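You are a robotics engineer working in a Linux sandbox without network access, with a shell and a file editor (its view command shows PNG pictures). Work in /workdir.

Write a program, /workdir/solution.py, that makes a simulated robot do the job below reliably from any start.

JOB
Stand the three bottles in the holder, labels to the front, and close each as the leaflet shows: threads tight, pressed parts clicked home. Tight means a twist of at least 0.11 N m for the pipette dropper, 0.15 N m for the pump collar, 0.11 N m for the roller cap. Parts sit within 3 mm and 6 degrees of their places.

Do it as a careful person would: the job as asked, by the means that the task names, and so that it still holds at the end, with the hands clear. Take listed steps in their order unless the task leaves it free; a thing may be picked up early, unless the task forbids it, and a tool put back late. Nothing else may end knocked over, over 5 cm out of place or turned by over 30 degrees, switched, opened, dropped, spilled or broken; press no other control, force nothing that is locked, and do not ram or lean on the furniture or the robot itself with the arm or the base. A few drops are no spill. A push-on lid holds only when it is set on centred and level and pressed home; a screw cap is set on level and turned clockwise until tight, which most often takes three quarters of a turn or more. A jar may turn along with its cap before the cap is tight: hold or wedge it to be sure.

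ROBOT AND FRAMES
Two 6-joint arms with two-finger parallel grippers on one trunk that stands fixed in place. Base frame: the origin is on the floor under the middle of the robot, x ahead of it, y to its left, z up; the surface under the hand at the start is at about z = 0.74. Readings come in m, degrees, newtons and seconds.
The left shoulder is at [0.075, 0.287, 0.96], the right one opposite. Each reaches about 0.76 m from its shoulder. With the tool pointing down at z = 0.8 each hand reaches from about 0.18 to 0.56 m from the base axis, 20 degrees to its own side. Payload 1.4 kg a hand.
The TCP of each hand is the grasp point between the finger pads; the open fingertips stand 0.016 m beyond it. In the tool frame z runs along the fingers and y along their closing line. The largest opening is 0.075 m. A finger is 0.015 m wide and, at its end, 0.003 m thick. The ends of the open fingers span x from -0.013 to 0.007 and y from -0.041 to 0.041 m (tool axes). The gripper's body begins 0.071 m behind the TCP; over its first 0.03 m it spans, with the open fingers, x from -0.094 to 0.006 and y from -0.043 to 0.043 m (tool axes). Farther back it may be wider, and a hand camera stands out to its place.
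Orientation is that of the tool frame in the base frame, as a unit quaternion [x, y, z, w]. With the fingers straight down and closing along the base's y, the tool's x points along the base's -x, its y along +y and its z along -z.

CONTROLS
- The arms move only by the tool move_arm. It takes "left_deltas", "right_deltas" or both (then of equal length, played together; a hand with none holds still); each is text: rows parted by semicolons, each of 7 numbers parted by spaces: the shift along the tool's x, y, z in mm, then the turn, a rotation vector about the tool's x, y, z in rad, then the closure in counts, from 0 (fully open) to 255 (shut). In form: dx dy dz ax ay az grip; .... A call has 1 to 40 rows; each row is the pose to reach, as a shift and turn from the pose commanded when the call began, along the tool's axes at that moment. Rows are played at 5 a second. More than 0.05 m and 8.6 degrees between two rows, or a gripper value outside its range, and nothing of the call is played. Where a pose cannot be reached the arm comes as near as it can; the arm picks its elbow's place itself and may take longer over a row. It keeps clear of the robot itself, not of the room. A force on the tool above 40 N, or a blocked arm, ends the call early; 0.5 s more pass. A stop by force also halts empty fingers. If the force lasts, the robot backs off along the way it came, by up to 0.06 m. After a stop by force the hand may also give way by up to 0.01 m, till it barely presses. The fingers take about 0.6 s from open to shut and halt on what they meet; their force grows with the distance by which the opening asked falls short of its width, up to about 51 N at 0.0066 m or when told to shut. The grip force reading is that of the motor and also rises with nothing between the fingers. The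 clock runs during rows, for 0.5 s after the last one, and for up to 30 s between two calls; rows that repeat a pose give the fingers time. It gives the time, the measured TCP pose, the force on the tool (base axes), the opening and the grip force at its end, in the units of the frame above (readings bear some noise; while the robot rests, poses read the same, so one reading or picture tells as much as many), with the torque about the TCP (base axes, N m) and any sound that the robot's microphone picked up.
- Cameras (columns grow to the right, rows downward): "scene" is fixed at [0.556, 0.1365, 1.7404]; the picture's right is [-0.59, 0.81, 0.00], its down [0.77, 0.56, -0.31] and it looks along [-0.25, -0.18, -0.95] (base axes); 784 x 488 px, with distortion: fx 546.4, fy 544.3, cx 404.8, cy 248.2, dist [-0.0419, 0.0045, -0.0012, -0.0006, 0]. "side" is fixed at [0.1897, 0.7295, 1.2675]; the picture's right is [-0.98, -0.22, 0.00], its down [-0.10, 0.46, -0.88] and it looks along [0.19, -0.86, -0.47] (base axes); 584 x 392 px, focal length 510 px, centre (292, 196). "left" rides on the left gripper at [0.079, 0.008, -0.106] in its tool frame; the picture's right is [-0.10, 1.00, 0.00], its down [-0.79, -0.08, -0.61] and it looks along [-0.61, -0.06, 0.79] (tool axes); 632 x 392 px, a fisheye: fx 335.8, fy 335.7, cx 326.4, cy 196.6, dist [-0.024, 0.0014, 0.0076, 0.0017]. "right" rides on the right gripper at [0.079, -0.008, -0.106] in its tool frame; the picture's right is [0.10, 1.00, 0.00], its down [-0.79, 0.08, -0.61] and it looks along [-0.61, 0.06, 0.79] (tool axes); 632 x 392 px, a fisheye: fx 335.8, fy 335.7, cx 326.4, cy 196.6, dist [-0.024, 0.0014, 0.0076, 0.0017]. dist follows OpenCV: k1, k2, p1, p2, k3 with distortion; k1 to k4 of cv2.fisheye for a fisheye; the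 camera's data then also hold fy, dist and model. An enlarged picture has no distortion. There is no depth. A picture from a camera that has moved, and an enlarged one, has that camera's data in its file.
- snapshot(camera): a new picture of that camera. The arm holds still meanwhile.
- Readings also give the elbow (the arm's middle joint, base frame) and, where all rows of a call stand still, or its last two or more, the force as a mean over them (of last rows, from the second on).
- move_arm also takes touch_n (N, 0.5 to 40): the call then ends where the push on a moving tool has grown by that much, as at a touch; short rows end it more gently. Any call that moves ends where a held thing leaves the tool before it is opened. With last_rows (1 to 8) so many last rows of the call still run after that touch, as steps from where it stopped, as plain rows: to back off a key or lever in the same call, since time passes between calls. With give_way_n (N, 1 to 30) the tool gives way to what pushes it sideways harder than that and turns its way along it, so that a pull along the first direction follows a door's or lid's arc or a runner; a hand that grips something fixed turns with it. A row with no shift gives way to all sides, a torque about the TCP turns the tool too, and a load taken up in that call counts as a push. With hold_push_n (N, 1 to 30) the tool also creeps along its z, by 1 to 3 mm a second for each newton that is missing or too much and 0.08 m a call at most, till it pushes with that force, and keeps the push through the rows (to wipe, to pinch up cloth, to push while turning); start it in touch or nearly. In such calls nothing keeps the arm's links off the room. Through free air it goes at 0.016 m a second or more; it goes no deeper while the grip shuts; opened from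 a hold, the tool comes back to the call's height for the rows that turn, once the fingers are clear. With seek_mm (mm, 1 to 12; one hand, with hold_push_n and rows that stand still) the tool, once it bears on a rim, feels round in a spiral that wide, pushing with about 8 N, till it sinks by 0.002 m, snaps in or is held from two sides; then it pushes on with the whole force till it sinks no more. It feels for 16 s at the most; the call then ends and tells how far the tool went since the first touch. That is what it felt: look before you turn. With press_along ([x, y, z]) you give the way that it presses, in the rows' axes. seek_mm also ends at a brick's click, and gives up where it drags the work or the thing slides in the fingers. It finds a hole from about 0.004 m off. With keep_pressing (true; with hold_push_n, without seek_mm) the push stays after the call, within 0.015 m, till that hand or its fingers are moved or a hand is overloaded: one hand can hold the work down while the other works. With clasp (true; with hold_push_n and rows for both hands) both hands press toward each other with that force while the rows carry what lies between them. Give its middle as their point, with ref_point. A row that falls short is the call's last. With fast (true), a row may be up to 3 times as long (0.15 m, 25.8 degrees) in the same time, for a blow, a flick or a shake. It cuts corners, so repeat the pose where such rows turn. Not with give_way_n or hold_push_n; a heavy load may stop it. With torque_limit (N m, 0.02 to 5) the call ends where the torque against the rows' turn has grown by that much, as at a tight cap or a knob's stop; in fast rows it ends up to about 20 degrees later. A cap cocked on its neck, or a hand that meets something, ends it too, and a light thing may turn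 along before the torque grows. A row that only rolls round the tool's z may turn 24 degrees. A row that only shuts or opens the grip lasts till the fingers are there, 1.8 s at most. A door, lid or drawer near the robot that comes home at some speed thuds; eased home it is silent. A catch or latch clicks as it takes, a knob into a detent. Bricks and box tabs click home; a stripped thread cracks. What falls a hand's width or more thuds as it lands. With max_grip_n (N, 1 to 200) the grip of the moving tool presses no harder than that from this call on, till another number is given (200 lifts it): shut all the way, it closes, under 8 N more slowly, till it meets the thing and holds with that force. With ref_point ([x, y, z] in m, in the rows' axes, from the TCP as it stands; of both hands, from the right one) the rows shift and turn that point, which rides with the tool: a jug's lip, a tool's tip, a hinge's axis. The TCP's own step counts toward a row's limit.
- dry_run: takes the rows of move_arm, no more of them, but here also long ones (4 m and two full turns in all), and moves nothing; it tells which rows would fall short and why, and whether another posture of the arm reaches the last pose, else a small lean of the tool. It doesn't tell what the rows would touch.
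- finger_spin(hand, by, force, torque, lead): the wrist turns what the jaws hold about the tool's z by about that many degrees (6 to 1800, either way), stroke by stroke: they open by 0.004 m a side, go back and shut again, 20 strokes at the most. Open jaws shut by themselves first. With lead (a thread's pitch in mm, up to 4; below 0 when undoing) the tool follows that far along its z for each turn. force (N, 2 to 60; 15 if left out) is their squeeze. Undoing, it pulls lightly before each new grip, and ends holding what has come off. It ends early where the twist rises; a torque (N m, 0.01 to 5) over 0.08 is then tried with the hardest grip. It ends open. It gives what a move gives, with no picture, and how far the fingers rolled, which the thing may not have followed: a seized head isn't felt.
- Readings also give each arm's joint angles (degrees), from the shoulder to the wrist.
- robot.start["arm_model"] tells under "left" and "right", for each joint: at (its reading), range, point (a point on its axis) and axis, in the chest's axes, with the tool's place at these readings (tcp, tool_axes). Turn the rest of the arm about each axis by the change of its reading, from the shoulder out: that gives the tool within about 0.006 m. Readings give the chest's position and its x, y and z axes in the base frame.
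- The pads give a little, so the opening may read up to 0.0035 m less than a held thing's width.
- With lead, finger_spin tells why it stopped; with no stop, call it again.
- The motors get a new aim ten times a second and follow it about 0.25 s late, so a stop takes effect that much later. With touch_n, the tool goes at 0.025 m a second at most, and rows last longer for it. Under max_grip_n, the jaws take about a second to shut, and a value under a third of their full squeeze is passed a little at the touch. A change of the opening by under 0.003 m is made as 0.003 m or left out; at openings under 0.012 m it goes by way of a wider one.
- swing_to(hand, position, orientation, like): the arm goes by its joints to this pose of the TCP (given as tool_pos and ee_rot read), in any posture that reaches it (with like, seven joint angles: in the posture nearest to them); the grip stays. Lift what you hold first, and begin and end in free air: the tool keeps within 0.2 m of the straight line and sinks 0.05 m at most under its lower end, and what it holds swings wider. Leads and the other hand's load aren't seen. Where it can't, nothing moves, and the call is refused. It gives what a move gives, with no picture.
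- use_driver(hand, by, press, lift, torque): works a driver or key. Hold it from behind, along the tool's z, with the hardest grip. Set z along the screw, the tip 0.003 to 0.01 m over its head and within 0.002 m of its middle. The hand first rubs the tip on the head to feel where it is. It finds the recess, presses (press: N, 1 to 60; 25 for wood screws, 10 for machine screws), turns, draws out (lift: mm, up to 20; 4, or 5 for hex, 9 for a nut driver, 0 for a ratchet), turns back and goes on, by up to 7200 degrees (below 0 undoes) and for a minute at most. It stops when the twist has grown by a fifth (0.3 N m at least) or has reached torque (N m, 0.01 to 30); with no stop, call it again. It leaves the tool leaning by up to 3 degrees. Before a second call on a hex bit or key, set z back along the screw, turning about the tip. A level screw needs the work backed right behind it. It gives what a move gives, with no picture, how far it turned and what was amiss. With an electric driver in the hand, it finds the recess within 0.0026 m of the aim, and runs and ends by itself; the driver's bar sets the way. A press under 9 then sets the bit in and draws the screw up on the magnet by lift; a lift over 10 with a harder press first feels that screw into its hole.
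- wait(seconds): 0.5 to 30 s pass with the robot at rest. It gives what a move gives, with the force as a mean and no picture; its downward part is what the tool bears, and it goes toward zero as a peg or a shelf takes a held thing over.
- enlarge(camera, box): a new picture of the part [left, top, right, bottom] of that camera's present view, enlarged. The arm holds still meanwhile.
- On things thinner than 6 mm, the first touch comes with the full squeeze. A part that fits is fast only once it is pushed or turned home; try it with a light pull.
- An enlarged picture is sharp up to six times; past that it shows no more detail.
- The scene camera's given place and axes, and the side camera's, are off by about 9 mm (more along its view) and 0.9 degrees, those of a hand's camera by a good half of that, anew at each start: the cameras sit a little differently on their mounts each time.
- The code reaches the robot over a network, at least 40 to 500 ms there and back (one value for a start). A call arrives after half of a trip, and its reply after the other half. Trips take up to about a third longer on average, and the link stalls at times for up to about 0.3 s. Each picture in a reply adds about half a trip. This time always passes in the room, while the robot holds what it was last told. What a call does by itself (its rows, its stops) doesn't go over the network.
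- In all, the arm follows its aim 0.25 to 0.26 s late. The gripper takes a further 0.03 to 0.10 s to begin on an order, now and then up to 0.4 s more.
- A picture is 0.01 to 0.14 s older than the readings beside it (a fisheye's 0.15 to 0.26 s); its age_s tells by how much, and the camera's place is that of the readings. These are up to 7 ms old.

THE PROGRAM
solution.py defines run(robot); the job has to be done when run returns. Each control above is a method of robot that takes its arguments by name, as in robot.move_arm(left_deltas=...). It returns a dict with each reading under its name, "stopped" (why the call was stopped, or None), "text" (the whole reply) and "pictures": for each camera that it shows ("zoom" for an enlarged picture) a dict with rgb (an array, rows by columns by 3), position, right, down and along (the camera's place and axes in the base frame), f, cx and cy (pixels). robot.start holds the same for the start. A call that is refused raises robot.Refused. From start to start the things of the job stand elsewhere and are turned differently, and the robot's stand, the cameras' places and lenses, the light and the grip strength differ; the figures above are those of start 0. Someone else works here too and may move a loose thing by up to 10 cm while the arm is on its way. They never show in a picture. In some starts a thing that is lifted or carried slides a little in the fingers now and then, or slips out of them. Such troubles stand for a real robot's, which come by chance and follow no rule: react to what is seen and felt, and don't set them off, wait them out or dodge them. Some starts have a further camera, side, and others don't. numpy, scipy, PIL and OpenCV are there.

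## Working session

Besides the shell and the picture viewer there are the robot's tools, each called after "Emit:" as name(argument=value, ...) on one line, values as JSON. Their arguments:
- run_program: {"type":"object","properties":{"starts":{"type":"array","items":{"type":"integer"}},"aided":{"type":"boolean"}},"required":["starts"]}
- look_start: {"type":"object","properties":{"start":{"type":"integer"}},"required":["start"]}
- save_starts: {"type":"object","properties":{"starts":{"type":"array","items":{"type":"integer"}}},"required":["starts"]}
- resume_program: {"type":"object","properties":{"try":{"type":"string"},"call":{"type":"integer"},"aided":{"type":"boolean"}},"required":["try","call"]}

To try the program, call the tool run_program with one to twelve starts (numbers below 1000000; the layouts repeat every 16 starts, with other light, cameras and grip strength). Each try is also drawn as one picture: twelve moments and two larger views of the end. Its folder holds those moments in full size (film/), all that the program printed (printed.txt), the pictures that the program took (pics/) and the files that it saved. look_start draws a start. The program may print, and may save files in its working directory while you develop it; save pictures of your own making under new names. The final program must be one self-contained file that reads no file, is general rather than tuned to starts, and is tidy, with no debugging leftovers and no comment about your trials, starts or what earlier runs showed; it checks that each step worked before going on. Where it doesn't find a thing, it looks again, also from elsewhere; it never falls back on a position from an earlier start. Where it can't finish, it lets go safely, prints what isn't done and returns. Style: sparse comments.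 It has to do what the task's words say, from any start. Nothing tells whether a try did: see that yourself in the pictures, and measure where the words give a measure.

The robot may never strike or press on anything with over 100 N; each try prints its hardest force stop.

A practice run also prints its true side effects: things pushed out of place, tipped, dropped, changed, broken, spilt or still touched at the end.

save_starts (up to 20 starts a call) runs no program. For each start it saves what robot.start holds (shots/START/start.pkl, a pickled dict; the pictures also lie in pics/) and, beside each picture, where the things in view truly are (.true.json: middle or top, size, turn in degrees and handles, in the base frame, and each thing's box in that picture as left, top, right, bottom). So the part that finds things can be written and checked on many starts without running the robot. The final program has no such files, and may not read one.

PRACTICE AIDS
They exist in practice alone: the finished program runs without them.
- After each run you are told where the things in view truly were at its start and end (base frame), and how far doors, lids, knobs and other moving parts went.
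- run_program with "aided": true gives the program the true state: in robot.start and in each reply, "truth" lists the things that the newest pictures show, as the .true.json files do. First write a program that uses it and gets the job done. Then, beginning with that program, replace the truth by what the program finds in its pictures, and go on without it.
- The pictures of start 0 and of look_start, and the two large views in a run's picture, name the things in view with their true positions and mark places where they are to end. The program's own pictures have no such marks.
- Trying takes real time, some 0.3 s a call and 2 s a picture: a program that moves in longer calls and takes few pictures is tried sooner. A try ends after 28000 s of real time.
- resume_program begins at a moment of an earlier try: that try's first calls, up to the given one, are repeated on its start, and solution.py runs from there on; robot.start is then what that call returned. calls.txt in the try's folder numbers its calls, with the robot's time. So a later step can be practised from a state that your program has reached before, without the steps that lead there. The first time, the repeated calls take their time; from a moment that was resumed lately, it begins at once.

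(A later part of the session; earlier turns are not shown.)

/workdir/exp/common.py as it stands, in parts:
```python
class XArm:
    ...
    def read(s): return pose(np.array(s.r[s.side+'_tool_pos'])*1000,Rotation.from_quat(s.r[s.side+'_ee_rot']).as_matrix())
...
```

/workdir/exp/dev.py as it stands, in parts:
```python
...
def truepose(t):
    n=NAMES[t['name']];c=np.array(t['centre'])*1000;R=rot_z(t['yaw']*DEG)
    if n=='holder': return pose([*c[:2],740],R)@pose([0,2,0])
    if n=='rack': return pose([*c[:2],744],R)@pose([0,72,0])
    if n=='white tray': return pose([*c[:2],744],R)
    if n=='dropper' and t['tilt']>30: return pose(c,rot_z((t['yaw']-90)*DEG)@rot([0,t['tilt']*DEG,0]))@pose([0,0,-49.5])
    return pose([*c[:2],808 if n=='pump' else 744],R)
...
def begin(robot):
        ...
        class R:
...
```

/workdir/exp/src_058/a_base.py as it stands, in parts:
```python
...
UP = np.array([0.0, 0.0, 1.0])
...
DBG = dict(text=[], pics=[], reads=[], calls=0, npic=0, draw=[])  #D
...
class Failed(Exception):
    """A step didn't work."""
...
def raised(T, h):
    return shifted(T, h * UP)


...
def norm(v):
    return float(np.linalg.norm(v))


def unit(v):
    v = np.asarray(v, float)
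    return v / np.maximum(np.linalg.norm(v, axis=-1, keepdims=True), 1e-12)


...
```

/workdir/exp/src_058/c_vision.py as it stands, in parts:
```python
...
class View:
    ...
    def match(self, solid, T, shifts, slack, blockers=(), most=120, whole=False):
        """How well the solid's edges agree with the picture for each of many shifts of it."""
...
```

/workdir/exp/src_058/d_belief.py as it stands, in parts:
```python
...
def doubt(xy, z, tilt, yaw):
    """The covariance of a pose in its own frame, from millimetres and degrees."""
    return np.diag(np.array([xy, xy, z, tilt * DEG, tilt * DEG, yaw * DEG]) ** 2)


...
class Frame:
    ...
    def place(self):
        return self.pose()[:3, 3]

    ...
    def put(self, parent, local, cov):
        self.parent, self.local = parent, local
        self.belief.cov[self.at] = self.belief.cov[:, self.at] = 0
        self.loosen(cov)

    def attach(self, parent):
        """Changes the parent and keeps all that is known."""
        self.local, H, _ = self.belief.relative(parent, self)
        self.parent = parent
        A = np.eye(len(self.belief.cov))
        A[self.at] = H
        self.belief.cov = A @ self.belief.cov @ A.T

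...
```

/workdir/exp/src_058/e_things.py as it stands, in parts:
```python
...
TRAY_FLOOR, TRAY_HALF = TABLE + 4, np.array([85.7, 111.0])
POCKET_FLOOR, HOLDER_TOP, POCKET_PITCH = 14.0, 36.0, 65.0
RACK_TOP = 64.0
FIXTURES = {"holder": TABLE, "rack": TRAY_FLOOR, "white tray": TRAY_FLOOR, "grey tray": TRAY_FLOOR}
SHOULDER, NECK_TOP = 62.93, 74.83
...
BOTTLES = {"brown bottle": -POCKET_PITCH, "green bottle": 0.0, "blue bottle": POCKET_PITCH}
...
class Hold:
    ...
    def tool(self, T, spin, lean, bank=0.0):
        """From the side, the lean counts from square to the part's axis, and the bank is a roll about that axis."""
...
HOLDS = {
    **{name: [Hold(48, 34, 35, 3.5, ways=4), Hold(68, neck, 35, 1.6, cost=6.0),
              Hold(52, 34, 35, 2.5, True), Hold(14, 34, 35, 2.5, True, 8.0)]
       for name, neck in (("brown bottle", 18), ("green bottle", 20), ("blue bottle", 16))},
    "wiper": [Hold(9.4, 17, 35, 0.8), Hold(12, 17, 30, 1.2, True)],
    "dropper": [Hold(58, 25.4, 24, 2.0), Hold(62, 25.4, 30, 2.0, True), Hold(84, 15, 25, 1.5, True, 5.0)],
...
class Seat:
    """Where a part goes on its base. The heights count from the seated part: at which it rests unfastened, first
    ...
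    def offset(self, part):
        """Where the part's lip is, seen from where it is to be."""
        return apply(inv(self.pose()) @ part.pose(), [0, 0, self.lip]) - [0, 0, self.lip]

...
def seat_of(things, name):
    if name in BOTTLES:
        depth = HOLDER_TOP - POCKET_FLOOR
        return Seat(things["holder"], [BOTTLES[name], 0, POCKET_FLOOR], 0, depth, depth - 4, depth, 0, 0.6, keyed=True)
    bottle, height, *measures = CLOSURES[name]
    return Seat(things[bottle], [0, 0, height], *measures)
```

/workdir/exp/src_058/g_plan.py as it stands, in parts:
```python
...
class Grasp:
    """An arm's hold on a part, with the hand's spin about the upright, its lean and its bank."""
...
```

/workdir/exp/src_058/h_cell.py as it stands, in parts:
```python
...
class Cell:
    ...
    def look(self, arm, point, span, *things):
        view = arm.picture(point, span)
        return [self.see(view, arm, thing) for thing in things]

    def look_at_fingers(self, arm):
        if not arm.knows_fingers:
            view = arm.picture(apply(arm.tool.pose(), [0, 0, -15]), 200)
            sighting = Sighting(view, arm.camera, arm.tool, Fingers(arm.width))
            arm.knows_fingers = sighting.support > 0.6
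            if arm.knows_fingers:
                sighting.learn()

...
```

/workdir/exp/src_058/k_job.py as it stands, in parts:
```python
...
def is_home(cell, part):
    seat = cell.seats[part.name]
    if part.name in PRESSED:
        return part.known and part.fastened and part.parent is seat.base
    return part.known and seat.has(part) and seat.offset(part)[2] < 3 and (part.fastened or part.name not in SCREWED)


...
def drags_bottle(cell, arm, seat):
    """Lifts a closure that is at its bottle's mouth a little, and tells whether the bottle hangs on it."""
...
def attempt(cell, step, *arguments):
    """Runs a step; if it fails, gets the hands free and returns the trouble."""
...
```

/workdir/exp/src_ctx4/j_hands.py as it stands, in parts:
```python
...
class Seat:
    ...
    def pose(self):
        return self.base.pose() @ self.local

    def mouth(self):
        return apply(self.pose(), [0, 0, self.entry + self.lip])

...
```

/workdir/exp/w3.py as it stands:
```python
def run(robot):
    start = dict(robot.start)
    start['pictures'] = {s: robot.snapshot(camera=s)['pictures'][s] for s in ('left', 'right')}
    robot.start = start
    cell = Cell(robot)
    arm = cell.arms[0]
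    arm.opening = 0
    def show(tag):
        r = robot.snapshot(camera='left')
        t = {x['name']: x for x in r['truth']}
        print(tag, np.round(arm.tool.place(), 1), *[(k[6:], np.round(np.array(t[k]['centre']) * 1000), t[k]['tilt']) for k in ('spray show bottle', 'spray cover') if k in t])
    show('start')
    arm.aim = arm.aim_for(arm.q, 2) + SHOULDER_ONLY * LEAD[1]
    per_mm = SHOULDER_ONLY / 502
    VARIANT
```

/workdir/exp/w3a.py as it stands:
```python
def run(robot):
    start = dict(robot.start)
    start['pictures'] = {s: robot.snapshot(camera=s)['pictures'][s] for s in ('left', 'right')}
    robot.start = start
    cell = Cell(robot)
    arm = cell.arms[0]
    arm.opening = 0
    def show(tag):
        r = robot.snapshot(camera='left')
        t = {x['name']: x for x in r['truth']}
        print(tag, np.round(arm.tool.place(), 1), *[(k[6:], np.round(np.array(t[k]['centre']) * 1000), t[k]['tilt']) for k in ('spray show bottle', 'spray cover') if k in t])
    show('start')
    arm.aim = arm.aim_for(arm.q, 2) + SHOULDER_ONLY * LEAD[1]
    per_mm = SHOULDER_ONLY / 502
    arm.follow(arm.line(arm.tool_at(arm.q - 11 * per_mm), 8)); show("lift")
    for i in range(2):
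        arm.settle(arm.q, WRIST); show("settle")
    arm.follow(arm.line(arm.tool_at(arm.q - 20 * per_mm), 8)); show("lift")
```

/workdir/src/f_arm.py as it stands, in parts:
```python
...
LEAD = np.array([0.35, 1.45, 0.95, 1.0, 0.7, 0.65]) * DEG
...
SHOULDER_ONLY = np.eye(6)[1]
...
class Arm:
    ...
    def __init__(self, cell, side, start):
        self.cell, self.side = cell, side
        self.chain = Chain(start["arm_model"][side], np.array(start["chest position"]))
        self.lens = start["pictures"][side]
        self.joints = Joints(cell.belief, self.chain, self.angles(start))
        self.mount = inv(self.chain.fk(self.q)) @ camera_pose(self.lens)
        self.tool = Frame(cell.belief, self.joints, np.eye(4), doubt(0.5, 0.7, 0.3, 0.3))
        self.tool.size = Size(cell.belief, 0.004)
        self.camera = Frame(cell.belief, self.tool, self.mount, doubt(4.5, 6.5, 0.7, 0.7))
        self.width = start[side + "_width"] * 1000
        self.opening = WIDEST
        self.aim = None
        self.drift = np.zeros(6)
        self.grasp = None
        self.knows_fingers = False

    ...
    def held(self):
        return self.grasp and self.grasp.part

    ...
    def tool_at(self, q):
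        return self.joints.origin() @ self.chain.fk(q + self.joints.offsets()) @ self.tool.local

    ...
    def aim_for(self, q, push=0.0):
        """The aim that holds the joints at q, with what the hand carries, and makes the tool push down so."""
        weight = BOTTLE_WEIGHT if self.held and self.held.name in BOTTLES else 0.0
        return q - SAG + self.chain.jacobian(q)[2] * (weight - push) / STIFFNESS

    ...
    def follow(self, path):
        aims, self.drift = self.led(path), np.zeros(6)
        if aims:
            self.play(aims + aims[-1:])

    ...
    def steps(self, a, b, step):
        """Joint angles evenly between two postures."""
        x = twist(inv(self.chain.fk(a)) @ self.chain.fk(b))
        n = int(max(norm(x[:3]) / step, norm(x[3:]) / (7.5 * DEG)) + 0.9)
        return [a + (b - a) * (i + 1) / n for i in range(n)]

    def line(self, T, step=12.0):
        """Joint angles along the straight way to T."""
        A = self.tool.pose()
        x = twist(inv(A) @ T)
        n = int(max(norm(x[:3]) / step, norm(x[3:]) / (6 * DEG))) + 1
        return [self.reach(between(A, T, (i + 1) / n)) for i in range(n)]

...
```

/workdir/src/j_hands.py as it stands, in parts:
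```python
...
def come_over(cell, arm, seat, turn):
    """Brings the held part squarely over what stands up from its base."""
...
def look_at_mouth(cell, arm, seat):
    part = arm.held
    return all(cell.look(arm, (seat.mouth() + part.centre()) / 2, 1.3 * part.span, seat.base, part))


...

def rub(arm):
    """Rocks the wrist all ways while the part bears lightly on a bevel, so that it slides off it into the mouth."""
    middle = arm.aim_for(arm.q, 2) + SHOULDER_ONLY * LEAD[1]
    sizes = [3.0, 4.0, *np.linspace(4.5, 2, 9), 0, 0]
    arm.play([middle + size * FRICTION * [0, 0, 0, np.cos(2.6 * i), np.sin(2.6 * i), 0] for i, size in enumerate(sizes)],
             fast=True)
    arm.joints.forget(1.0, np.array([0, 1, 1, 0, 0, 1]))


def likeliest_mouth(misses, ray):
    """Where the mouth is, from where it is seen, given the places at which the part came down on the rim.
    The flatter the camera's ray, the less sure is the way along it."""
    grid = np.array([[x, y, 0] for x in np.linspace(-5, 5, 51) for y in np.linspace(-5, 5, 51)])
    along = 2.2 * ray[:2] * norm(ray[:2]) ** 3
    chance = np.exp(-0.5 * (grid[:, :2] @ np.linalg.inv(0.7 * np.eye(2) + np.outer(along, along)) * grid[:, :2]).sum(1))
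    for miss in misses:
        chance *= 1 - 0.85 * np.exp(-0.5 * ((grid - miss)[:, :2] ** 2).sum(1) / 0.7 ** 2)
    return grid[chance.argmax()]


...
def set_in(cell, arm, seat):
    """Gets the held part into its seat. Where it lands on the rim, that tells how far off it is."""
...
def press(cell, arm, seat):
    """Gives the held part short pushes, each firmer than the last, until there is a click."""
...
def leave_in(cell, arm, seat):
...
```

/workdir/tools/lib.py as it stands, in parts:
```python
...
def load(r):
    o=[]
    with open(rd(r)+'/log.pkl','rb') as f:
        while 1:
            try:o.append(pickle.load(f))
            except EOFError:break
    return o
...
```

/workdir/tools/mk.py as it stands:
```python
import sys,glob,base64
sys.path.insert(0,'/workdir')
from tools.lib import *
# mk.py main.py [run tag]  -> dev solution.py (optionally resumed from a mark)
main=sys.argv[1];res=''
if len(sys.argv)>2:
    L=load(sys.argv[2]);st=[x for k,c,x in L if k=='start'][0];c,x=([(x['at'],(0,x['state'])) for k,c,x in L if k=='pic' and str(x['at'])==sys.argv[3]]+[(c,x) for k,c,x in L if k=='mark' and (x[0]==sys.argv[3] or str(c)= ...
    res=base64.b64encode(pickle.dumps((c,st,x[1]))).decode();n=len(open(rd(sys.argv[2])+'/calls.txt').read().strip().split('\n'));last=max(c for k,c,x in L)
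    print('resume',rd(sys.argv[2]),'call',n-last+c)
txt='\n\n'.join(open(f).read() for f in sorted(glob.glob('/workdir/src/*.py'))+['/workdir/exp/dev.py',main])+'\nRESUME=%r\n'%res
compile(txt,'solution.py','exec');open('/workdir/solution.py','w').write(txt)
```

```bash
cd /workdir && cat exp/off.py; cat exp/dev.py | cut -c1-240; cat tools/lib.py | head -30
```

```text
import sys; sys.path.insert(0,'/workdir')
from tools.lib import *
import os,json,time
SRC=sorted(glob.glob('/workdir/src/*.py'))
for f in SRC: exec(compile(open(f).read(),f,'exec'),globals())
exec(open('/workdir/exp/dev.py').read().split("def MARK")[0])
out=[]
def dbg(*a): out.append(' '.join('%.2f'%x if isinstance(x,(float,np.floating)) else str(x) for x in a))
def dump(*a): pass
def MARK(*a): pass
RUNS=['16','17.0','17.3','17.20','17.5','17.23','17.8','17.28','17.9','17.26']
def start_of(r):
    s=[x for k,c,x in load(r) if k=='start'][0]
    for p in s['pictures'].values(): p['rgb']=np.zeros((392,632,3),np.uint8)
    return s
def cell_at(r,p):
    class R: start=start_of(r)
    c=Cell(R);restore(c,pickle.loads(zlib.decompress(p['state'])));return c
def view_of(p,arm):
    return as_view(dict(p,rgb=p['rgb']))
import base64, zlib, traceback
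NAMES={'capping holder':'holder','dropper show bottle':'brown bottle','spray show bottle':'green bottle','roller show bottle':'blue bottle','spray pump':'pump','neck wiper':'wiper','pipette dropper':'dropper','pump collar':'collar','spray b
DBG['truth']={}
def TRUTH(n):
    t=DBG['truth'].get(n)
    return '' if t is None else '<%s %s y%d t%d>'%(n[:6],np.round(np.r_[t['centre'][:2],t['foot_top_z']]*1000).astype(int),t['yaw'],t['tilt'])
def truepose(t):
    n=NAMES[t['name']];c=np.array(t['centre'])*1000;R=rot_z(t['yaw']*DEG)
    if n=='holder': return pose([*c[:2],740],R)@pose([0,2,0])
    if n=='rack': return pose([*c[:2],744],R)@pose([0,72,0])
    if n=='white tray': return pose([*c[:2],744],R)
    if n=='dropper' and t['tilt']>30: return pose(c,rot_z((t['yaw']-90)*DEG)@rot([0,t['tilt']*DEG,0]))@pose([0,0,-49.5])
    return pose([*c[:2],808 if n=='pump' else 744],R)
def from_truth(cell):
    for n,t in DBG['truth'].items():
        th=cell.things[n];th.known=True;th.faces={0};th.put(cell.belief.room,truepose(t),doubt(1.5,.1,.1,.7) if n!='dropper' else doubt(2,2,3,0))
SKIP=('belief','cell','robot','solid','skin','hull','at','things','arms','frames','seats','holder')
def _enc(cell,v):
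    if isinstance(v,list) and v and isinstance(v[0],Grasp): return []
    if isinstance(v,(Frame,Size)): return('@f',cell.belief.frames.index(v))
    if isinstance(v,Arm): return('@a',cell.arms.index(v))
    if isinstance(v,Grasp): return('#g',cell.arms.index(v.arm),v.part.name,(HOLDS[v.part.name]+[v.hold]).index(v.hold)%len(HOLDS[v.part.name]),v.spin,v.lean)
    return v
def _dec(cell,v):
    if isinstance(v,tuple) and len(v)==2 and isinstance(v[0],str) and v[0][0]=='@': return (cell.belief.frames if v[0]=='@f' else cell.arms)[v[1]]
    if isinstance(v,tuple) and len(v)==6 and v[0]=='#g': return Grasp(cell.arms[v[1]],cell.things[v[2]],HOLDS[v[2]][v[3]],v[4],v[5])
    return v
def state(cell):
    def d(o):
        o=dict(vars(o))
        if 'chain' in o: o['chain']=vars(o['chain'])
        if 'lens' in o: o['lens']={k:v for k,v in o['lens'].items() if k!='rgb'}
        return {k:_enc(cell,v) for k,v in o.items() if k not in SKIP}
    return dict(objs=[d(o) for o in[cell]+cell.arms+cell.belief.frames],cov=cell.belief.cov)
def restore(cell,S):
    fr=cell.belief.frames
    if len(S['objs'])<len(fr)+3:
        k=fr.index(cell.things['white tray']);new=fr[k:k+4];del fr[k:k+4];fr+=new;at=0
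        for f in fr: n=f.at.stop-f.at.start;f.at=slice(at,at+n);at+=n
        cell.belief.cov[-14:]=cell.belief.cov[:,-14:]=0;cell.belief.cov[-1,-1]=cell.belief.cov[-8,-8]=4e-4
    for o,d in zip([cell]+cell.arms+cell.belief.frames,S['objs']):
        for k,v in d.items():
            if k=='chain': c=Chain.__new__(Chain);vars(c).update(v);v=c
            if k=='lens': v=dict(v,rgb=np.zeros((392,632,3),np.uint8))
            if k!='held': setattr(o,k,_dec(cell,v))
    n=len(S['cov']);cell.belief.cov[:n,:n]=S['cov']
def MARK(tag):
    dbg('=====',tag,'t=%.0f'%DBG.get('clock',0),'real %.0f'%(time.time()-DBG['t0']));dump('mark',(tag,zlib.compress(pickle.dumps(state(DBG['cell'])))))
_call=Cell.call
def _logged(self,name,**k):
    DBG['calls']+=1;r=_call(self,name,**k);DBG['cell']=self
    if r.get('clock') is not None: DBG['clock']=r['clock']
    for t in r.get('truth') or[]:
        if t['name'] in NAMES: DBG['truth'][NAMES[t['name']]]=t
    extra=[l for l in r['text'].split('\n') if l and not l.startswith(('clock','left_','right_','chest','left joints','right joints','truth','stops so far'))]
    if name not in('enlarge','snapshot') and(extra or r['stopped']): dbg('  TEXT',str(extra)[:400])
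    return r
Cell.call=_logged
def _flush():
    if DBG.get('pic') is not None:
        P=DBG['pic'];P['fits']=[(_name(s),T,g,[(_name(b),B) for b,B in bl]) for s,T,g,bl in DBG['draw']];dump('pic',P)
    DBG['pic']=None;DBG['draw']=[]
def _name(s):
    return('F',s.width/1.02,s.margin) if isinstance(s,Fingers) else([n for n in SHAPES if SHAPES[n] is s or LABELLED.get(n) is s]+['?'])[0]
_view=as_view
def as_view(p):
    v=_view(p);_flush();DBG['npic']+=1;cv2.imwrite('p%03d.jpg'%DBG['npic'],np.asarray(p['rgb'])[:,:,::-1],[1,97,cv2.IMWRITE_JPEG_SAMPLING_FACTOR,cv2.IMWRITE_JPEG_SAMPLING_FACTOR_444])
    DBG['pic']=dict({k:v for k,v in p.items() if k!='rgb'},n=DBG['npic'],at=DBG['calls'],truth=dict(DBG['truth']),state=zlib.compress(pickle.dumps(state(DBG['cell']))) if DBG.get('keep') else None);dbg(' pic',DBG['npic'],'f %d'%p['f'])
    return v
def begin(robot):
    DBG['t0']=time.time()
    for t in robot.start.get('truth') or[]:
        if t['name'] in NAMES: DBG['truth'][NAMES[t['name']]]=t
    if RESUME:
        calls,start,S=pickle.loads(base64.b64decode(RESUME));now=robot.start
        class R:
            def __getattr__(s,k): return start if k=='start' else getattr(robot,k)
        cell=Cell(R());cell.robot=robot;restore(cell,pickle.loads(zlib.decompress(S)));DBG['calls']=0;DBG['base']=calls;dump('start',start)
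    else:
        cell=Cell(robot);dump('start',{k:({c:dict(p,rgb=p['rgb'][:1,:1]) for c,p in v.items()} if k=='pictures' else v) for k,v in robot.start.items()})
    DBG['cell']=cell
    return cell
def steps(cell,*todo):
    for tag,f in todo:
        MARK(tag)
        try: f()
        except Exception as e:
            dbg('FAILED',traceback.format_exc()[-700:]);print('FAILED',tag,repr(e));break
    MARK('end');_flush()
import pickle,glob,sys,cv2,numpy as np
np.set_printoptions(precision=2,suppress=True,linewidth=200)
def rd(r):
    r=str(r)
    if '/' in r: return r
    a=r.split('.')
    return sorted(glob.glob('/workdir/runs/%03d_start%s'%(int(a[0]),a[1] if len(a)>1 else '*')))[0]
def load(r):
    o=[]
    with open(rd(r)+'/log.pkl','rb') as f:
        while 1:
            try:o.append(pickle.load(f))
            except EOFError:break
    return o
class Pic(dict):
    def __missing__(s,k):
        if k=='rgb': return cv2.imread(glob.glob(s['dir']+'/p%03d.*'%s['n'])[0])[:,:,::-1].copy()
        raise KeyError(k)
def pics(r): return [Pic(x,dir=rd(r),call=c) for k,c,x in load(r) if k=='pic']
def sheet(ims,cols,name,w=520,h=None,rgb=True):
    h=h or w;o=[]
    for i in ims:
        i=np.ascontiguousarray(i[:,:,::-1] if rgb else i);k=min(w/i.shape[1],h/i.shape[0])
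        i=cv2.resize(i,(int(i.shape[1]*k),int(i.shape[0]*k)),interpolation=cv2.INTER_AREA if k<1 else cv2.INTER_CUBIC)
        c=np.zeros((h,w,3),np.uint8);c[:i.shape[0],:i.shape[1]]=i;o.append(c)
    while len(o)%cols: o.append(o[0]*0)
    cv2.imwrite('/workdir/v/'+name,np.vstack([np.hstack(o[i:i+cols]) for i in range(0,len(o),cols)]))
def src(*names,g=None):
    for n in names:
        f=glob.glob('/workdir/src/%s_*.py'%n)[0]
```

```bash
cd /workdir && python3 - <<'E'
import sys; sys.path.insert(0,'/workdir')
from tools.ed import *
sub('src/j_hands.py','''def rub(arm):
    """Rocks the wrist all ways while the part bears lightly on a bevel, so that it slides off it into the mouth."""
    middle = arm.aim_for(arm.q, 2) + SHOULDER_ONLY * LEAD[1]
    sizes''','''def rock(arm, middle):
    sizes''')
sub('src/j_hands.py','''def likeliest_mouth(''','''def rub(arm):
    """Rocks the wrist all ways while the part bears lightly on a bevel, so that it slides off it into the mouth."""
    rock(arm, arm.aim_for(arm.q, 2) + SHOULDER_ONLY * LEAD[1])


def likeliest_mouth(''')
s=open('exp/w3.py').read()
open('exp/w3a.py','w').write(s.replace('VARIANT','''z0 = arm.tool.place()[2]
    for _ in range(3):
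        if arm.tool.place()[2] < z0 + 7:
            arm.follow(arm.line(raised(arm.tool.pose(), 6), 6)); show("lift")
    for i in range(3):
        rock(arm, arm.aim_for(arm.q)); show("rock")
    arm.follow(arm.line(arm.tool_at(arm.q - 20 * per_mm), 8)); show("lift")'''))
E
python3 tools/mk.py exp/w3a.py
```

```text
(no output)
```

Emit:
resume_program(try="runs/059_start1040", call=402, aided=true)

```text
start 1040: the program ran to its end; ended at 766 s after 17 calls; force stops 0; side effects: spray cover is still touched; picture: runs/065_start1040/film.png
truly, at the start (base frame, m): capping holder middle [0.39, -0.1, 0.758], turned -134.0 degrees; dropper show bottle middle [0.471, 0.17, 0.781], turned -86.0 degrees; spray show bottle middle [0.395, 0.249, 0.781], turned -86.0 degrees; roller show bottle middle [0.47, 0.254, 0.781], turned -86.0 degrees; spray pump middle [0.442, -0.356, 0.789], turned -90.0 degrees; neck wiper middle [0.375, -0.271, 0.75], turned -91.0 degrees; pipette dropper middle [0.362, -0.264, 0.756], turned -162.0 degrees; pump collar middle [0.375, -0.37, 0.751], turned -90.0 degrees; spray button middle [0.302, -0.32, 0.751], turned -90.0 degrees; spray cover middle [0.328, 0.244, 0.767], turned -86.0 degrees; roller ball middle [0.375, -0.32, 0.755], turned -90.0 degrees; roller cap middle [0.356, 0.162, 0.759], turned -86.0 degrees; closure tray middle [0.37, -0.32, 0.774], turned -90.0 degrees; face cloth middle [0.546, 0.416, 0.758], its own corners [[0.644, 0.504, 0.756], [0.455, 0.505, 0.747], [0.446, 0.353, 0.747], [0.644, 0.326, 0.751]], 39% lying open; face cloth tray middle [0.545, 0.415, 0.76], turned -90.0 degrees; show bottle tray middle [0.403, 0.207, 0.745], turned -86.0 degrees
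truly, at the end (base frame, m): capping holder middle [0.39, -0.1, 0.758], turned -134.0 degrees; dropper show bottle middle [0.437, -0.056, 0.791], turned -136.0 degrees; spray show bottle middle [0.393, -0.102, 0.791], turned -134.0 degrees; roller show bottle middle [0.348, -0.149, 0.791], turned -134.0 degrees; spray pump middle [0.393, -0.103, 0.809], turned -59.0 degrees; pipette dropper middle [0.437, -0.056, 0.815], turned 123.0 degrees; pump collar middle [0.393, -0.102, 0.827], turned -48.0 degrees; spray button middle [0.393, -0.103, 0.85], turned -13.0 degrees; spray cover middle [0.391, -0.101, 0.89], turned -82.0 degrees; roller ball middle [0.375, -0.32, 0.755], turned -90.0 degrees; roller cap middle [0.356, 0.162, 0.759], turned -86.0 degrees; closure tray middle [0.37, -0.32, 0.774], turned -90.0 degrees; show bottle leaflet middle [0.673, -0.16, 0.873], turned -98.0 degrees; show bottle tray middle [0.403, 0.207, 0.745], turned -86.0 degrees; night cream pot middle [0.44, -0.095, 0.551], turned -90.0 degrees; type holder middle [0.489, 0.085, 0.557], turned -90.0 degrees
start [390.7 -88.9 873.6] ('show bottle', array([ 393., -103.,  791.]), 0) ('cover', array([ 391., -100.,  858.]), 2)
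lift [389.1 -87.4 876.5] ('show bottle', array([ 392., -102.,  792.]), 2) ('cover', array([390., -98., 859.]), 2)
lift [388.1 -85.9 878.5] ('show bottle', array([ 392., -101.,  793.]), 4) ('cover', array([388., -96., 861.]), 3)
lift [388.3 -85.9 884.9] ('show bottle', array([ 393., -102.,  791.]), 1) ('cover', array([389., -96., 868.]), 3)
rock [388.7 -86.9 886. ] ('show bottle', array([ 393., -102.,  791.]), 0) ('cover', array([389., -98., 869.]), 2)
rock [389.4 -86.7 886.2] ('show bottle', array([ 393., -102.,  791.]), 0) ('cover', array([389., -98., 869.]), 2)
rock [389.8 -87.5 886.2] ('show bottle', array([ 393., -102.,  791.]), 0) ('cover', array([389., -99., 869.]), 2)
lift [391.2 -89.6 906.2] ('show bottle', array([ 393., -102.,  791.]), 0) ('cover', array([ 391., -101.,  890.]), 1)
```

```bash
cd /workdir && sed -n '/^def drags_bottle/,/^def hang_in_rack/p' src/k_job.py; sed -n '/^def line_up/,/^def look_at_mouth/p' src/j_hands.py; grep -n "=====" runs/056_start160/log.txt | sed -n 1,80p | grep -i cover; grep -n "=====" runs/057_start176/log.txt | grep -i cover
```

```text
def drags_bottle(cell, arm, seat):
    """Lifts a closure that is at its bottle's mouth a little, and tells whether the bottle hangs on it."""
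    part, bottle = arm.held, seat.base
    if norm(seat.offset(part)[:2]) > 7 or seat.offset(part)[2] > seat.entry + 18:
        return False
    for _ in range(2):
        if seat.offset(part)[2] < seat.entry + 5:
            arm.follow(arm.line(raised(arm.tool.pose(), 6), 6))
    view, standing, off, fits = arm.picture(seat.mouth(), 170), bottle.local, seat.offset(part), []
    cell.see(view, arm, cell.holder)
    for shift in (np.zeros(3), off, off - seat.caught * UP):
        bottle.local = standing @ pose(shift)
        sighting = cell.sight(view, arm, bottle, [(bottle, doubt(1, 1.5, 2, 2))])
        fits += [sighting.fit] * (sighting.support > 0.45)
    bottle.local = standing
    seen = max(fits, key=lambda fit: fit.support, default=None)
    dbg(' drags?', off, [f.support for f in fits], seen and (arm.camera.pose() @ seen.T)[2, 3] - bottle.place()[2], TRUTH(bottle.name))  #D
    return bool(seen) and (arm.camera.pose() @ seen.T)[2, 3] > bottle.place()[2] + 4


def hang_in_rack(cell, arm):
def line_up(cell, arm, seat, turn, aim):
    """Holds the part over its seat so that the shoulder alone can swing it in, to a point beside the mouth's middle."""
    part, joints = arm.held, ALL_BUT_ENDS if arm.grasp.hold.side else WRIST
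    reach = norm((part.place() - arm.chain.base)[:2])
    gap, per_mm = max(14, seat.clear - seat.entry + 8), SHOULDER_ONLY / reach
    if part.name == "cover" and reach < 375:
        # So near the shoulder the arc is too flat to get past the button, so it begins round that.
        gap = 11
        if seat.offset(part)[2] > seat.clear - 6:
            come_over(cell, arm, seat, turn)
    blind, square = 0, False
    for attempt in range(6):
        if not square:
            arm.follow(arm.line(arm.tool_at(arm.reach(seat.pose(seat.entry, turn) @ inv(part.local)) - gap * per_mm), 8))
        lacking = seat.entry + gap - seat.offset(part)[2]
        if lacking > 7 and joints == WRIST:
            arm.follow(arm.steps(arm.q, arm.q - (lacking + 3) * per_mm, 5))
        q = arm.nudged(apply(part.local, [0, 0, seat.lip]), seat.mouth() + aim, sorted({1, *joints}))
        arm.settle(q - gap * per_mm, joints)
        blind = 0 if look_at_mouth(cell, arm, seat) else blind + 1
        dbg(' line up', landing(arm, seat)[:2], 'aim', aim[:2], 'gap', seat.offset(part)[2] - seat.entry, 'tilt', rotvec(inv(seat.pose(0, turn)) @ part.pose()) / DEG, TRUTH(part.name), TRUTH(seat.base.name))  #D
        if blind > 1 or (attempt and seat.offset(part)[2] < seat.entry - 2):
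            raise Failed("the %s can't be lined up over its seat" % part.name)
        askew, leeway = rotvec(inv(seat.pose(0, turn)) @ part.pose()), 1 + 0.35 * attempt
        square = norm(askew[:2]) < 4.5 * DEG * leeway and abs(askew[2]) * seat.keyed < 1.4 * DEG * leeway
        if square and not blind and norm(landing(arm, seat) - aim) < seat.play * leeway:
            break


def look_at_mouth(cell, arm, seat):
619:[334] ===== cover t=652 real 901
633:[343] ===== held cover t=673 real 921
640:[346] ===== over cover t=678 real 930
715:[366] ===== cover t=756 real 1027
734:[377] ===== held cover t=786 real 1058
741:[380] ===== over cover t=791 real 1067
```

```bash
cd /workdir && python3 - <<'E'
import sys; sys.path.insert(0,'/workdir')
from tools.ed import *
k=open('src/k_job.py').read()
a=k.index('def drags_bottle'); b=k.index('def hang_in_rack')
fn=k[a:b]; open('src/k_job.py','w').write(k[:a]+k[b:])
fn=fn.replace('''    for _ in range(2):
        if seat.offset(part)[2] < seat.entry + 5:''','''    for _ in range(3):
        if seat.offset(part)[2] < seat.entry + 7:''').replace('''(np.zeros(3), off, off - seat.caught * UP):''','''(np.zeros(3), off, off - seat.caught * UP, off - seat.entry * UP):''')
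sub('src/j_hands.py','def line_up(',fn+'''def shake_off(cell, arm, seat):
    """A bottle may cling to a closure that has missed. It is shaken off while its foot is still in the pocket."""
    for _ in range(5):
        if not drags_bottle(cell, arm, seat):
            return
        rock(arm, arm.aim_for(arm.q))
    raise Failed("the %s clings to the %s" % (seat.base.name, arm.held.name))


def line_up(''')
sub('src/j_hands.py','''            come_over(cell, arm, seat, turn)
    blind,''','''            come_over(cell, arm, seat, turn)
    if gap > POCKET_DEPTH - 4 and seat.offset(part)[2] < seat.entry + 5:
        shake_off(cell, arm, seat)
    blind,''')
sub('src/e_things.py','POCKET_FLOOR, HOLDER_TOP, POCKET_PITCH = 14.0, 36.0, 65.0\n','POCKET_FLOOR, HOLDER_TOP, POCKET_PITCH = 14.0, 36.0, 65.0\nPOCKET_DEPTH = HOLDER_TOP - POCKET_FLOOR\n')
sub('src/e_things.py','''        depth = HOLDER_TOP - POCKET_FLOOR
        return Seat(things["holder"], [BOTTLES[name], 0, POCKET_FLOOR], 0, depth, depth - 4, depth, 0, 0.6, keyed=True)''','''        place = [BOTTLES[name], 0, POCKET_FLOOR]
        return Seat(things["holder"], place, 0, POCKET_DEPTH, POCKET_DEPTH - 4, POCKET_DEPTH, 0, 0.6, keyed=True)''')
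E
cat > exp/w4.py <<'E'
_lm=likeliest_mouth
FORCED=[-3.6,-3.0,-4.2,3.5,-2.6]
def likeliest_mouth(misses,ray):
    if FORCED:
        misses.clear()
        return FORCED.pop(0)*unit(ray*[1,1,0])
    return _lm(misses,ray)
def run(robot):
    c=begin(robot);DBG['keep']=True
    arm=[a for a in c.arms if a.held][0];seat=c.seats['cover']
    def go():
        set_in(c,arm,seat);press(c,arm,seat);leave_in(c,arm,seat)
    steps(c,('go',lambda:print(attempt(c,lambda c:go()))))
    print('home',is_home(c,c.things['cover']))
E
python3 tools/mk.py exp/w4.py 56.160 "held cover"
```

```text
resume /workdir/runs/056_start160 call 343
```

Emit:
resume_program(try="runs/056_start160", call=343, aided=true)

```text
start 160: the program ran to its end; ended at 782 s after 54 calls; force stops 0; side effects: none; picture: runs/066_start160/film.png
truly, at the start (base frame, m): capping holder middle [0.39, -0.1, 0.758], turned -134.0 degrees; dropper show bottle middle [0.471, 0.17, 0.781], turned -86.0 degrees; spray show bottle middle [0.395, 0.249, 0.781], turned -86.0 degrees; roller show bottle middle [0.47, 0.254, 0.781], turned -86.0 degrees; spray pump middle [0.442, -0.356, 0.789], turned -90.0 degrees; neck wiper middle [0.375, -0.271, 0.75], turned -91.0 degrees; pipette dropper middle [0.362, -0.264, 0.756], turned -162.0 degrees; pump collar middle [0.375, -0.37, 0.751], turned -90.0 degrees; spray button middle [0.302, -0.32, 0.751], turned -90.0 degrees; spray cover middle [0.328, 0.244, 0.767], turned -86.0 degrees; roller ball middle [0.375, -0.32, 0.755], turned -90.0 degrees; roller cap middle [0.356, 0.162, 0.759], turned -86.0 degrees; show bottle tray middle [0.403, 0.207, 0.745], turned -86.0 degrees; closure tray middle [0.37, -0.32, 0.774], turned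 -90.0 degrees; show bottle leaflet middle [0.673, -0.16, 0.873], turned -98.0 degrees; face cloth middle [0.546, 0.416, 0.758], its own corners [[0.644, 0.504, 0.756], [0.455, 0.505, 0.747], [0.446, 0.353, 0.747], [0.644, 0.326, 0.751]], 39% lying open
truly, at the end (base frame, m): capping holder middle [0.39, -0.1, 0.758], turned -134.0 degrees; dropper show bottle middle [0.437, -0.056, 0.791], turned -136.0 degrees; spray show bottle middle [0.393, -0.102, 0.791], turned -134.0 degrees; roller show bottle middle [0.349, -0.149, 0.791], turned -134.0 degrees; spray pump middle [0.393, -0.102, 0.809], turned -49.0 degrees; neck wiper middle [0.437, -0.056, 0.827], turned -49.0 degrees; pipette dropper middle [0.437, -0.056, 0.815], turned 119.0 degrees; pump collar middle [0.393, -0.102, 0.827], turned -29.0 degrees; spray button middle [0.393, -0.102, 0.85], turned -12.0 degrees; spray cover middle [0.393, -0.102, 0.84], turned -92.0 degrees; roller ball middle [0.375, -0.32, 0.755], turned -90.0 degrees; roller cap middle [0.356, 0.162, 0.759], turned -86.0 degrees; closure tray middle [0.37, -0.32, 0.774], turned -90.0 degrees; show bottle leaflet middle [0.673, -0.16, 0.873], turned -98.0 degrees; show bottle tray middle [0.403, 0.207, 0.745], turned -86.0 degrees
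None
home True
```

```bash
cd /workdir && grep -E "swung|seen|drags|line up|FAILED|left cover" $(ls -d runs/*_start160 | tail -1)/log.txt | cut -c1-200
```

```text
[6]  line up [-2.86  1.88] aim [-2.37  2.71] gap 28.376 tilt [-1.68 -2.17  0.27] <cover [ 393 -106  860  908] y-92 t1> <green  [ 393 -103  754  828] y-136 t0>
[8]  line up [-3.03  2.82] aim [-2.37  2.71] gap 28.127 tilt [-1.37 -2.2   0.45] <cover [ 393 -105  860  908] y-92 t1> <green  [ 393 -103  754  828] y-136 t0>
[9]  swung in [ 0.37 -3.61 17.89] entry 16.900 [-3.   2.7  4.2] lag [ 0.09  2.33 -0.16  0.03 -0.17 -0.  ]
[11]  seen [ 0.29 -4.37 18.96] <cover [ 391 -102  834  882] y-92 t3> <green  [ 393 -103  754  828] y-135 t1>
[14]  drags? [-0.87 -4.58 25.16] [0.7979956046895665, 0.48558698184465465, 0.5233055380641304, 0.7874408942823216] 0.348 <green  [ 393 -102  754  828] y-135 t1>
[17]  line up [-2.18  1.29] aim [-2.01  2.23] gap 28.816 tilt [-1.59 -2.14 -0.01] <cover [ 392 -104  862  910] y-92 t1> <green  [ 393 -102  754  828] y-135 t0>
[19]  line up [-1.6   1.91] aim [-2.01  2.23] gap 28.759 tilt [-1.39 -2.27  0.14] <cover [ 392 -104  862  910] y-92 t1> <green  [ 393 -102  754  828] y-135 t0>
[20]  swung in [ 0.37 -1.94 16.47] entry 16.900 [-2.3  3.4  3.6] lag [ 0.14  2.12 -0.11  0.07 -0.18  0.07]
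[22]  seen [-0.03 -3.01 17.13] <cover [ 390 -101  834  882] y-92 t3> <green  [ 393 -103  754  828] y-135 t1>
[25]  drags? [-0.17 -3.41 27.99] [0.7971376268665087, 0.4868369124253095, 0.7716624710449658] -0.162 <green  [ 393 -103  754  828] y-135 t0>
[28]  line up [-3.59  2.74] aim [-2.8   3.13] gap 28.214 tilt [-1.55 -1.9   0.05] <cover [ 390 -102  863  910] y-92 t1> <green  [ 393 -103  754  828] y-135 t0>
[30]  line up [-2.46  2.21] aim [-2.8   3.13] gap 28.632 tilt [-1.58 -2.18  0.14] <cover [ 391 -103  863  911] y-91 t1> <green  [ 393 -103  754  828] y-135 t0>
[32]  line up [-2.81  3.76] aim [-2.8   3.13] gap 28.200 tilt [-1.2  -2.18  0.28] <cover [ 391 -101  863  910] y-91 t1> <green  [ 393 -103  754  828] y-135 t0>
[33]  swung in [-0.58 -3.87 15.75] entry 16.900 [-1.8  3.4  3.1] lag [ 0.04  2.05 -0.13  0.16 -0.11 -0.  ]
[35]  seen [-0.6  -4.77 16.91] <cover [389 -99 834 882] y-91 t3> <green  [ 393 -103  754  828] y-135 t0>
[38]  drags? [-3.26 -6.3  25.51] [0.8061927889834218, 0.48732587526145055] 0.433 <green  [ 392 -101  754  829] y-134 t3>
[41]  line up [ 1.34 -4.06] aim [ 2.34 -2.6 ] gap 31.513 tilt [-2.73 -3.17 -1.73] <cover [ 395 -108  866  915] y-92 t3> <green  [ 393 -103  754  828] y-134 t0>
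[43]  line up [ 2.75 -3.16] aim [ 2.34 -2.6 ] gap 31.707 tilt [-2.48 -3.46 -1.62] <cover [ 397 -107  866  915] y-92 t3> <green  [ 393 -103  754  828] y-134 t0>
[44]  swung in [-0.04  2.42  9.64] entry 16.900 [-2.   2.4  0.6] lag [ 0.06  1.35 -0.1  -0.11 -0.17  0.03]
[45]  seen [-0.17  2.06 10.3 ] <cover [ 393 -102  828  876] y-92 t2> <green  [ 393 -103  754  828] y-134 t0>
[54]  left cover [ 0.3   2.23 60.71] [  0.16  -1.18 127.73] <cover [ 393 -102  816  863] y-92 t0>
```

```bash
cd /workdir && cat > tools/covbias.py <<'E'
import sys,glob,re
sys.path.insert(0,'/workdir')
from tools.lib import *
rows=[]
for r in sys.argv[1:]:
  for f in sorted(glob.glob('/workdir/runs/%03d_start*/log.txt'%int(r))):
    d=f[:-8];L=None;n=0
    for l in open(f):
        m=re.match(r'\[(\d+)\]  seen \[ *([-\d.]+) +([-\d.]+) +([-\d.]+) *\] <cover \[ *(-?\d+) +(-?\d+).*<green +\[ *(-?\d+) +(-?\d+).*\] y(-?\d+)',l)
        if not m: continue
        n+=1
        if n>1: continue
        if L is None: L=[x for k,c,x in load(d) if k=='pic']
        p=[x for x in L if x['at']<=int(m[1])][-1]
        a=np.radians(int(m[9]));R=np.array([[np.cos(a),-np.sin(a)],[np.sin(a),np.cos(a)]])
        off=R@[float(m[2]),float(m[3])];g=np.array([int(m[7]),int(m[8])]);true=np.array([int(m[5]),int(m[6])])-g
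        if float(m[4])<14.1: true=true*0
        v=np.r_[g,850]-np.array(p['position'])*1000;u=v[:2]/np.linalg.norm(v[:2])
        rows.append((d[-12:].replace('_start','.'),(off-true)@u,(off-true)@[-u[1],u[0]],np.degrees(np.arcsin(-v[2]/np.linalg.norm(v))),float(m[4])<14.1,np.linalg.norm(v)))
A=np.array([r[1:] for r in rows],float)
print(len(A),'along mean %.2f sd %.2f; across mean %.2f sd %.2f'%(A[:,0].mean(),A[:,0].std(),A[:,1].mean(),A[:,1].std()))
o=np.argsort(A[:,2])
print(' '.join('%d:%.1f%s'%(A[i,2],A[i,0],'' if A[i,3] else '*') for i in o))
E
python3 tools/covbias.py 50 52 54 56 57
```

```text
58 along mean -1.50 sd 1.15; across mean -0.03 sd 0.44
15:-4.1* 19:-1.4 20:-1.2 21:-1.7 22:-1.3 22:-1.0* 22:3.9* 22:-2.5* 24:-1.5 25:-1.4 25:-2.5 25:-1.3 25:-2.3 25:-2.1 25:-1.1 25:-1.7 25:-0.1* 26:-1.0 26:-1.3 26:-1.1 26:-1.1 27:-1.8 31:-1.7 32:-1.9 32:-2.5 32:-1.6 32:-1.8 32:-2.3 32:-1.2 33:-2.5 33:-2.7 33:-1.3 34:-0.8 35:1.9* 35:-2.0 35:-2.0 36:-1.9 36:-2.8 36:-1.8 36:-1.6 36:-2.1 36:-1.7 36:-1.8 37:-3.2 37:-1.2 37:-1.4 37:-0.7 37:-2.8 38:-1.1 38:-1.0 38:-2.0 38:-0.9 38:-0.8 39:-1.4 42:1.3* 43:-2.4 45:-1.7 47:-1.8
```

```bash
cd /workdir && sed -i 's/^FORCED=.*/FORCED=[-5.4,-4.8,-5.8,-5.1,-4.4,-3.8,-5.0]/' exp/w4.py && python3 tools/mk.py exp/w4.py 56.160 "held cover"
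```

```text
resume /workdir/runs/056_start160 call 343
```

Emit:
resume_program(try="runs/056_start160", call=343, aided=true)

```text
start 160: the program ran to its end; ended at 897 s after 106 calls; force stops 0; side effects: none; picture: runs/067_start160/film.png
truly, at the start (base frame, m): capping holder middle [0.39, -0.1, 0.758], turned -134.0 degrees; dropper show bottle middle [0.471, 0.17, 0.781], turned -86.0 degrees; spray show bottle middle [0.395, 0.249, 0.781], turned -86.0 degrees; roller show bottle middle [0.47, 0.254, 0.781], turned -86.0 degrees; spray pump middle [0.442, -0.356, 0.789], turned -90.0 degrees; neck wiper middle [0.375, -0.271, 0.75], turned -91.0 degrees; pipette dropper middle [0.362, -0.264, 0.756], turned -162.0 degrees; pump collar middle [0.375, -0.37, 0.751], turned -90.0 degrees; spray button middle [0.302, -0.32, 0.751], turned -90.0 degrees; spray cover middle [0.328, 0.244, 0.767], turned -86.0 degrees; roller ball middle [0.375, -0.32, 0.755], turned -90.0 degrees; roller cap middle [0.356, 0.162, 0.759], turned -86.0 degrees; show bottle tray middle [0.403, 0.207, 0.745], turned -86.0 degrees; closure tray middle [0.37, -0.32, 0.774], turned -90.0 degrees; show bottle leaflet middle [0.673, -0.16, 0.873], turned -98.0 degrees; face cloth middle [0.546, 0.416, 0.758], its own corners [[0.644, 0.504, 0.756], [0.455, 0.505, 0.747], [0.446, 0.353, 0.747], [0.644, 0.326, 0.751]], 39% lying open
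truly, at the end (base frame, m): capping holder middle [0.39, -0.1, 0.758], turned -134.0 degrees; dropper show bottle middle [0.437, -0.056, 0.791], turned -136.0 degrees; spray show bottle middle [0.393, -0.102, 0.791], turned -134.0 degrees; roller show bottle middle [0.349, -0.149, 0.791], turned -134.0 degrees; spray pump middle [0.393, -0.103, 0.809], turned -49.0 degrees; pipette dropper middle [0.437, -0.056, 0.815], turned 119.0 degrees; pump collar middle [0.393, -0.102, 0.827], turned -29.0 degrees; spray button middle [0.393, -0.103, 0.85], turned -12.0 degrees; spray cover middle [0.393, -0.102, 0.84], turned -89.0 degrees; roller ball middle [0.375, -0.32, 0.755], turned -90.0 degrees; roller cap middle [0.356, 0.162, 0.759], turned -86.0 degrees; closure tray middle [0.37, -0.32, 0.774], turned -90.0 degrees; show bottle leaflet middle [0.673, -0.16, 0.873], turned -98.0 degrees; show bottle tray middle [0.403, 0.207, 0.745], turned -86.0 degrees
None
home True
```

```bash
cd /workdir && grep -E "seen|drags|FAILED|left cover" $(ls -d runs/*_start160 | tail -1)/log.txt | sed -E 's/(0\.[0-9]{2})[0-9]+/\1/g' | cut -c1-200
```

```text
[11]  seen [-0.26 -6.45 19.21] <cover [ 390 -100  834  883] y-90 t3> <green  [ 393 -103  754  828] y-135 t0>
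[15]  drags? [-1.45 -7.67 27.48] [0.81, 0.45, 0.45] 0.55 <green  [ 392 -101  754  830] y-134 t3>
[25]  seen [ 0.17 -4.81 16.94] <cover [389 -99 834 883] y-91 t3> <green  [ 394 -103  754  828] y-134 t0>
[28]  drags? [-0.66 -5.79 28.97] [0.79, 0.50, 0.50] 0.31 <green  [ 393 -102  754  829] y-134 t2>
[36]  seen [-0.08 -4.73 16.88] <cover [389 -99 834 882] y-90 t3> <green  [ 394 -103  754  828] y-134 t0>
[38]  drags? [-1.95 -5.09 25.31] [0.80, 0.47, 0.57, 0.72] 0.72 <green  [ 393 -102  754  829] y-134 t1>
[46]  seen [-0.46 -4.77 16.96] <cover [390 -99 834 882] y-90 t3> <green  [ 394 -103  754  828] y-134 t0>
[49]  drags? [-3.36 -5.37 27.02] [0.79, 0.46, 0.62] 0.69 <green  [ 393 -102  754  829] y-134 t2>
[59]  seen [-0.88 -4.02 16.47] <cover [390 -99 834 883] y-90 t3> <green  [ 394 -103  754  828] y-134 t0>
[62]  drags? [-0.87 -4.5  28.18] [0.79] -0.15 <green  [ 393 -102  754  829] y-134 t1>
[72]  seen [-0.49 -4.53 16.61] <cover [390 -99 834 882] y-89 t3> <green  [ 394 -103  754  828] y-134 t0>
[75]  drags? [-4.19 -5.31 27.91] [0.79, 0.48] 0.51 <green  [ 393 -101  754  829] y-134 t2>
[87]  seen [-1.2  -4.5  16.59] <cover [390 -98 834 882] y-89 t2> <green  [ 394 -103  754  828] y-134 t0>
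[90]  drags? [-4.12 -4.83 29.05] [0.79, 0.47, 0.59] 0.48 <green  [ 393 -102  754  829] y-134 t2>
[97]  seen [-0.26  0.89  9.6 ] <cover [ 391 -101  827  875] y-89 t2> <green  [ 393 -102  754  829] y-134 t1>
[106]  left cover [-0.03  1.89 61.29] [ -0.06  -1.04 130.09] <cover [ 393 -102  816  863] y-89 t0>
```

```bash
cd /workdir && cat > exp/w5.py <<'E'
def seat_all(cell, names):
    t = DBG['truth']['holder']; h = cell.holder
    h.known = h.home = True; h.put(cell.belief.room, truepose(t) @ pose([0, 2, 0]), doubt(1.5, .1, .1, .7))
    for n in names:
        th, s = cell.things[n], cell.seats[n]
        th.known = th.home = th.fastened = True; th.faces = {0}
        th.put(s.base, s.local, doubt(0.6, 0.1, 0.3, 1.5) if n in BOTTLES else doubt(.1, .1, .1, 0))
def run(robot):
    start = dict(robot.start)
    start['pictures'] = {s: robot.snapshot(camera=s)['pictures'][s] for s in ('left', 'right')}
    robot.start = start
    cell = begin(robot); DBG['keep'] = True
    arm, cover, seat = cell.arms[0], cell.things['cover'], cell.seats['cover']
    arm.opening = 0
    seat_all(cell, [*BOTTLES, 'wiper', 'dropper', 'pump', 'collar', 'button'])
    def go():
        cell.look_at_fingers(arm)
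        for _ in range(2):
            print(cell.look(arm, seat.mouth() - 40 * UP, 300, cell.holder, *[cell.things[b] for b in BOTTLES]))
        cover.known = True
        cover.put(seat.base, seat.local @ pose([0, -2, 17]), doubt(1, 0.5, 2, 0)); cover.attach(arm.tool)
        arm.grasp = Grasp(arm, cover, HOLDS['cover'][0], 0, 0.5)
        print(look_at_mouth(cell, arm, seat), seat.offset(cover), cover.local[:3, 3])
        arm.aim = arm.aim_for(arm.q, 2) + SHOULDER_ONLY * LEAD[1]
        global drags_bottle
        plain, n = drags_bottle, []
        def drags_bottle(*a):
            if not n: n.append(1); arm.follow(arm.line(arm.tool_at(arm.q - 16 * SHOULDER_ONLY / 502), 8))
            return plain(*a)
        shake_off(cell, arm, seat)
        set_in(cell, arm, seat); press(cell, arm, seat); leave_in(cell, arm, seat)
    steps(cell, ('go', lambda: print(attempt(cell, lambda c: go()))))
    print('home', is_home(cell, cover))
E
python3 tools/mk.py exp/w5.py
```

```text
(no output)
```

Emit:
resume_program(try="runs/059_start1040", call=402, aided=true)

```text
start 1040: the program ran to its end; ended at 794 s after 28 calls; force stops 0; side effects: none; picture: runs/068_start1040/film.png
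truly, at the start (base frame, m): capping holder middle [0.39, -0.1, 0.758], turned -134.0 degrees; dropper show bottle middle [0.471, 0.17, 0.781], turned -86.0 degrees; spray show bottle middle [0.395, 0.249, 0.781], turned -86.0 degrees; roller show bottle middle [0.47, 0.254, 0.781], turned -86.0 degrees; spray pump middle [0.442, -0.356, 0.789], turned -90.0 degrees; neck wiper middle [0.375, -0.271, 0.75], turned -91.0 degrees; pipette dropper middle [0.362, -0.264, 0.756], turned -162.0 degrees; pump collar middle [0.375, -0.37, 0.751], turned -90.0 degrees; spray button middle [0.302, -0.32, 0.751], turned -90.0 degrees; spray cover middle [0.328, 0.244, 0.767], turned -86.0 degrees; roller ball middle [0.375, -0.32, 0.755], turned -90.0 degrees; roller cap middle [0.356, 0.162, 0.759], turned -86.0 degrees; closure tray middle [0.37, -0.32, 0.774], turned -90.0 degrees; face cloth middle [0.546, 0.416, 0.758], its own corners [[0.644, 0.504, 0.756], [0.455, 0.505, 0.747], [0.446, 0.353, 0.747], [0.644, 0.326, 0.751]], 39% lying open; face cloth tray middle [0.545, 0.415, 0.76], turned -90.0 degrees; show bottle tray middle [0.403, 0.207, 0.745], turned -86.0 degrees
truly, at the end (base frame, m): capping holder middle [0.39, -0.1, 0.758], turned -134.0 degrees; dropper show bottle middle [0.437, -0.056, 0.791], turned -136.0 degrees; spray show bottle middle [0.393, -0.102, 0.791], turned -134.0 degrees; roller show bottle middle [0.348, -0.149, 0.791], turned -134.0 degrees; spray pump middle [0.393, -0.102, 0.809], turned -59.0 degrees; pipette dropper middle [0.437, -0.056, 0.815], turned 123.0 degrees; pump collar middle [0.393, -0.102, 0.827], turned -48.0 degrees; spray button middle [0.393, -0.102, 0.85], turned -13.0 degrees; spray cover middle [0.393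, -0.102, 0.84], turned -81.0 degrees; roller ball middle [0.375, -0.32, 0.755], turned -90.0 degrees; roller cap middle [0.356, 0.162, 0.759], turned -86.0 degrees; closure tray middle [0.37, -0.32, 0.774], turned -90.0 degrees; show bottle leaflet middle [0.673, -0.16, 0.873], turned -98.0 degrees; show bottle tray middle [0.403, 0.207, 0.745], turned -86.0 degrees; night cream pot middle [0.44, -0.095, 0.551], turned -90.0 degrees; type holder middle [0.489, 0.085, 0.557], turned -90.0 degrees
[True, True, True, True]
[True, True, True, True]
True [-0.58 -2.72 17.62] [14.31  0.02 40.7 ]
None
home True
```

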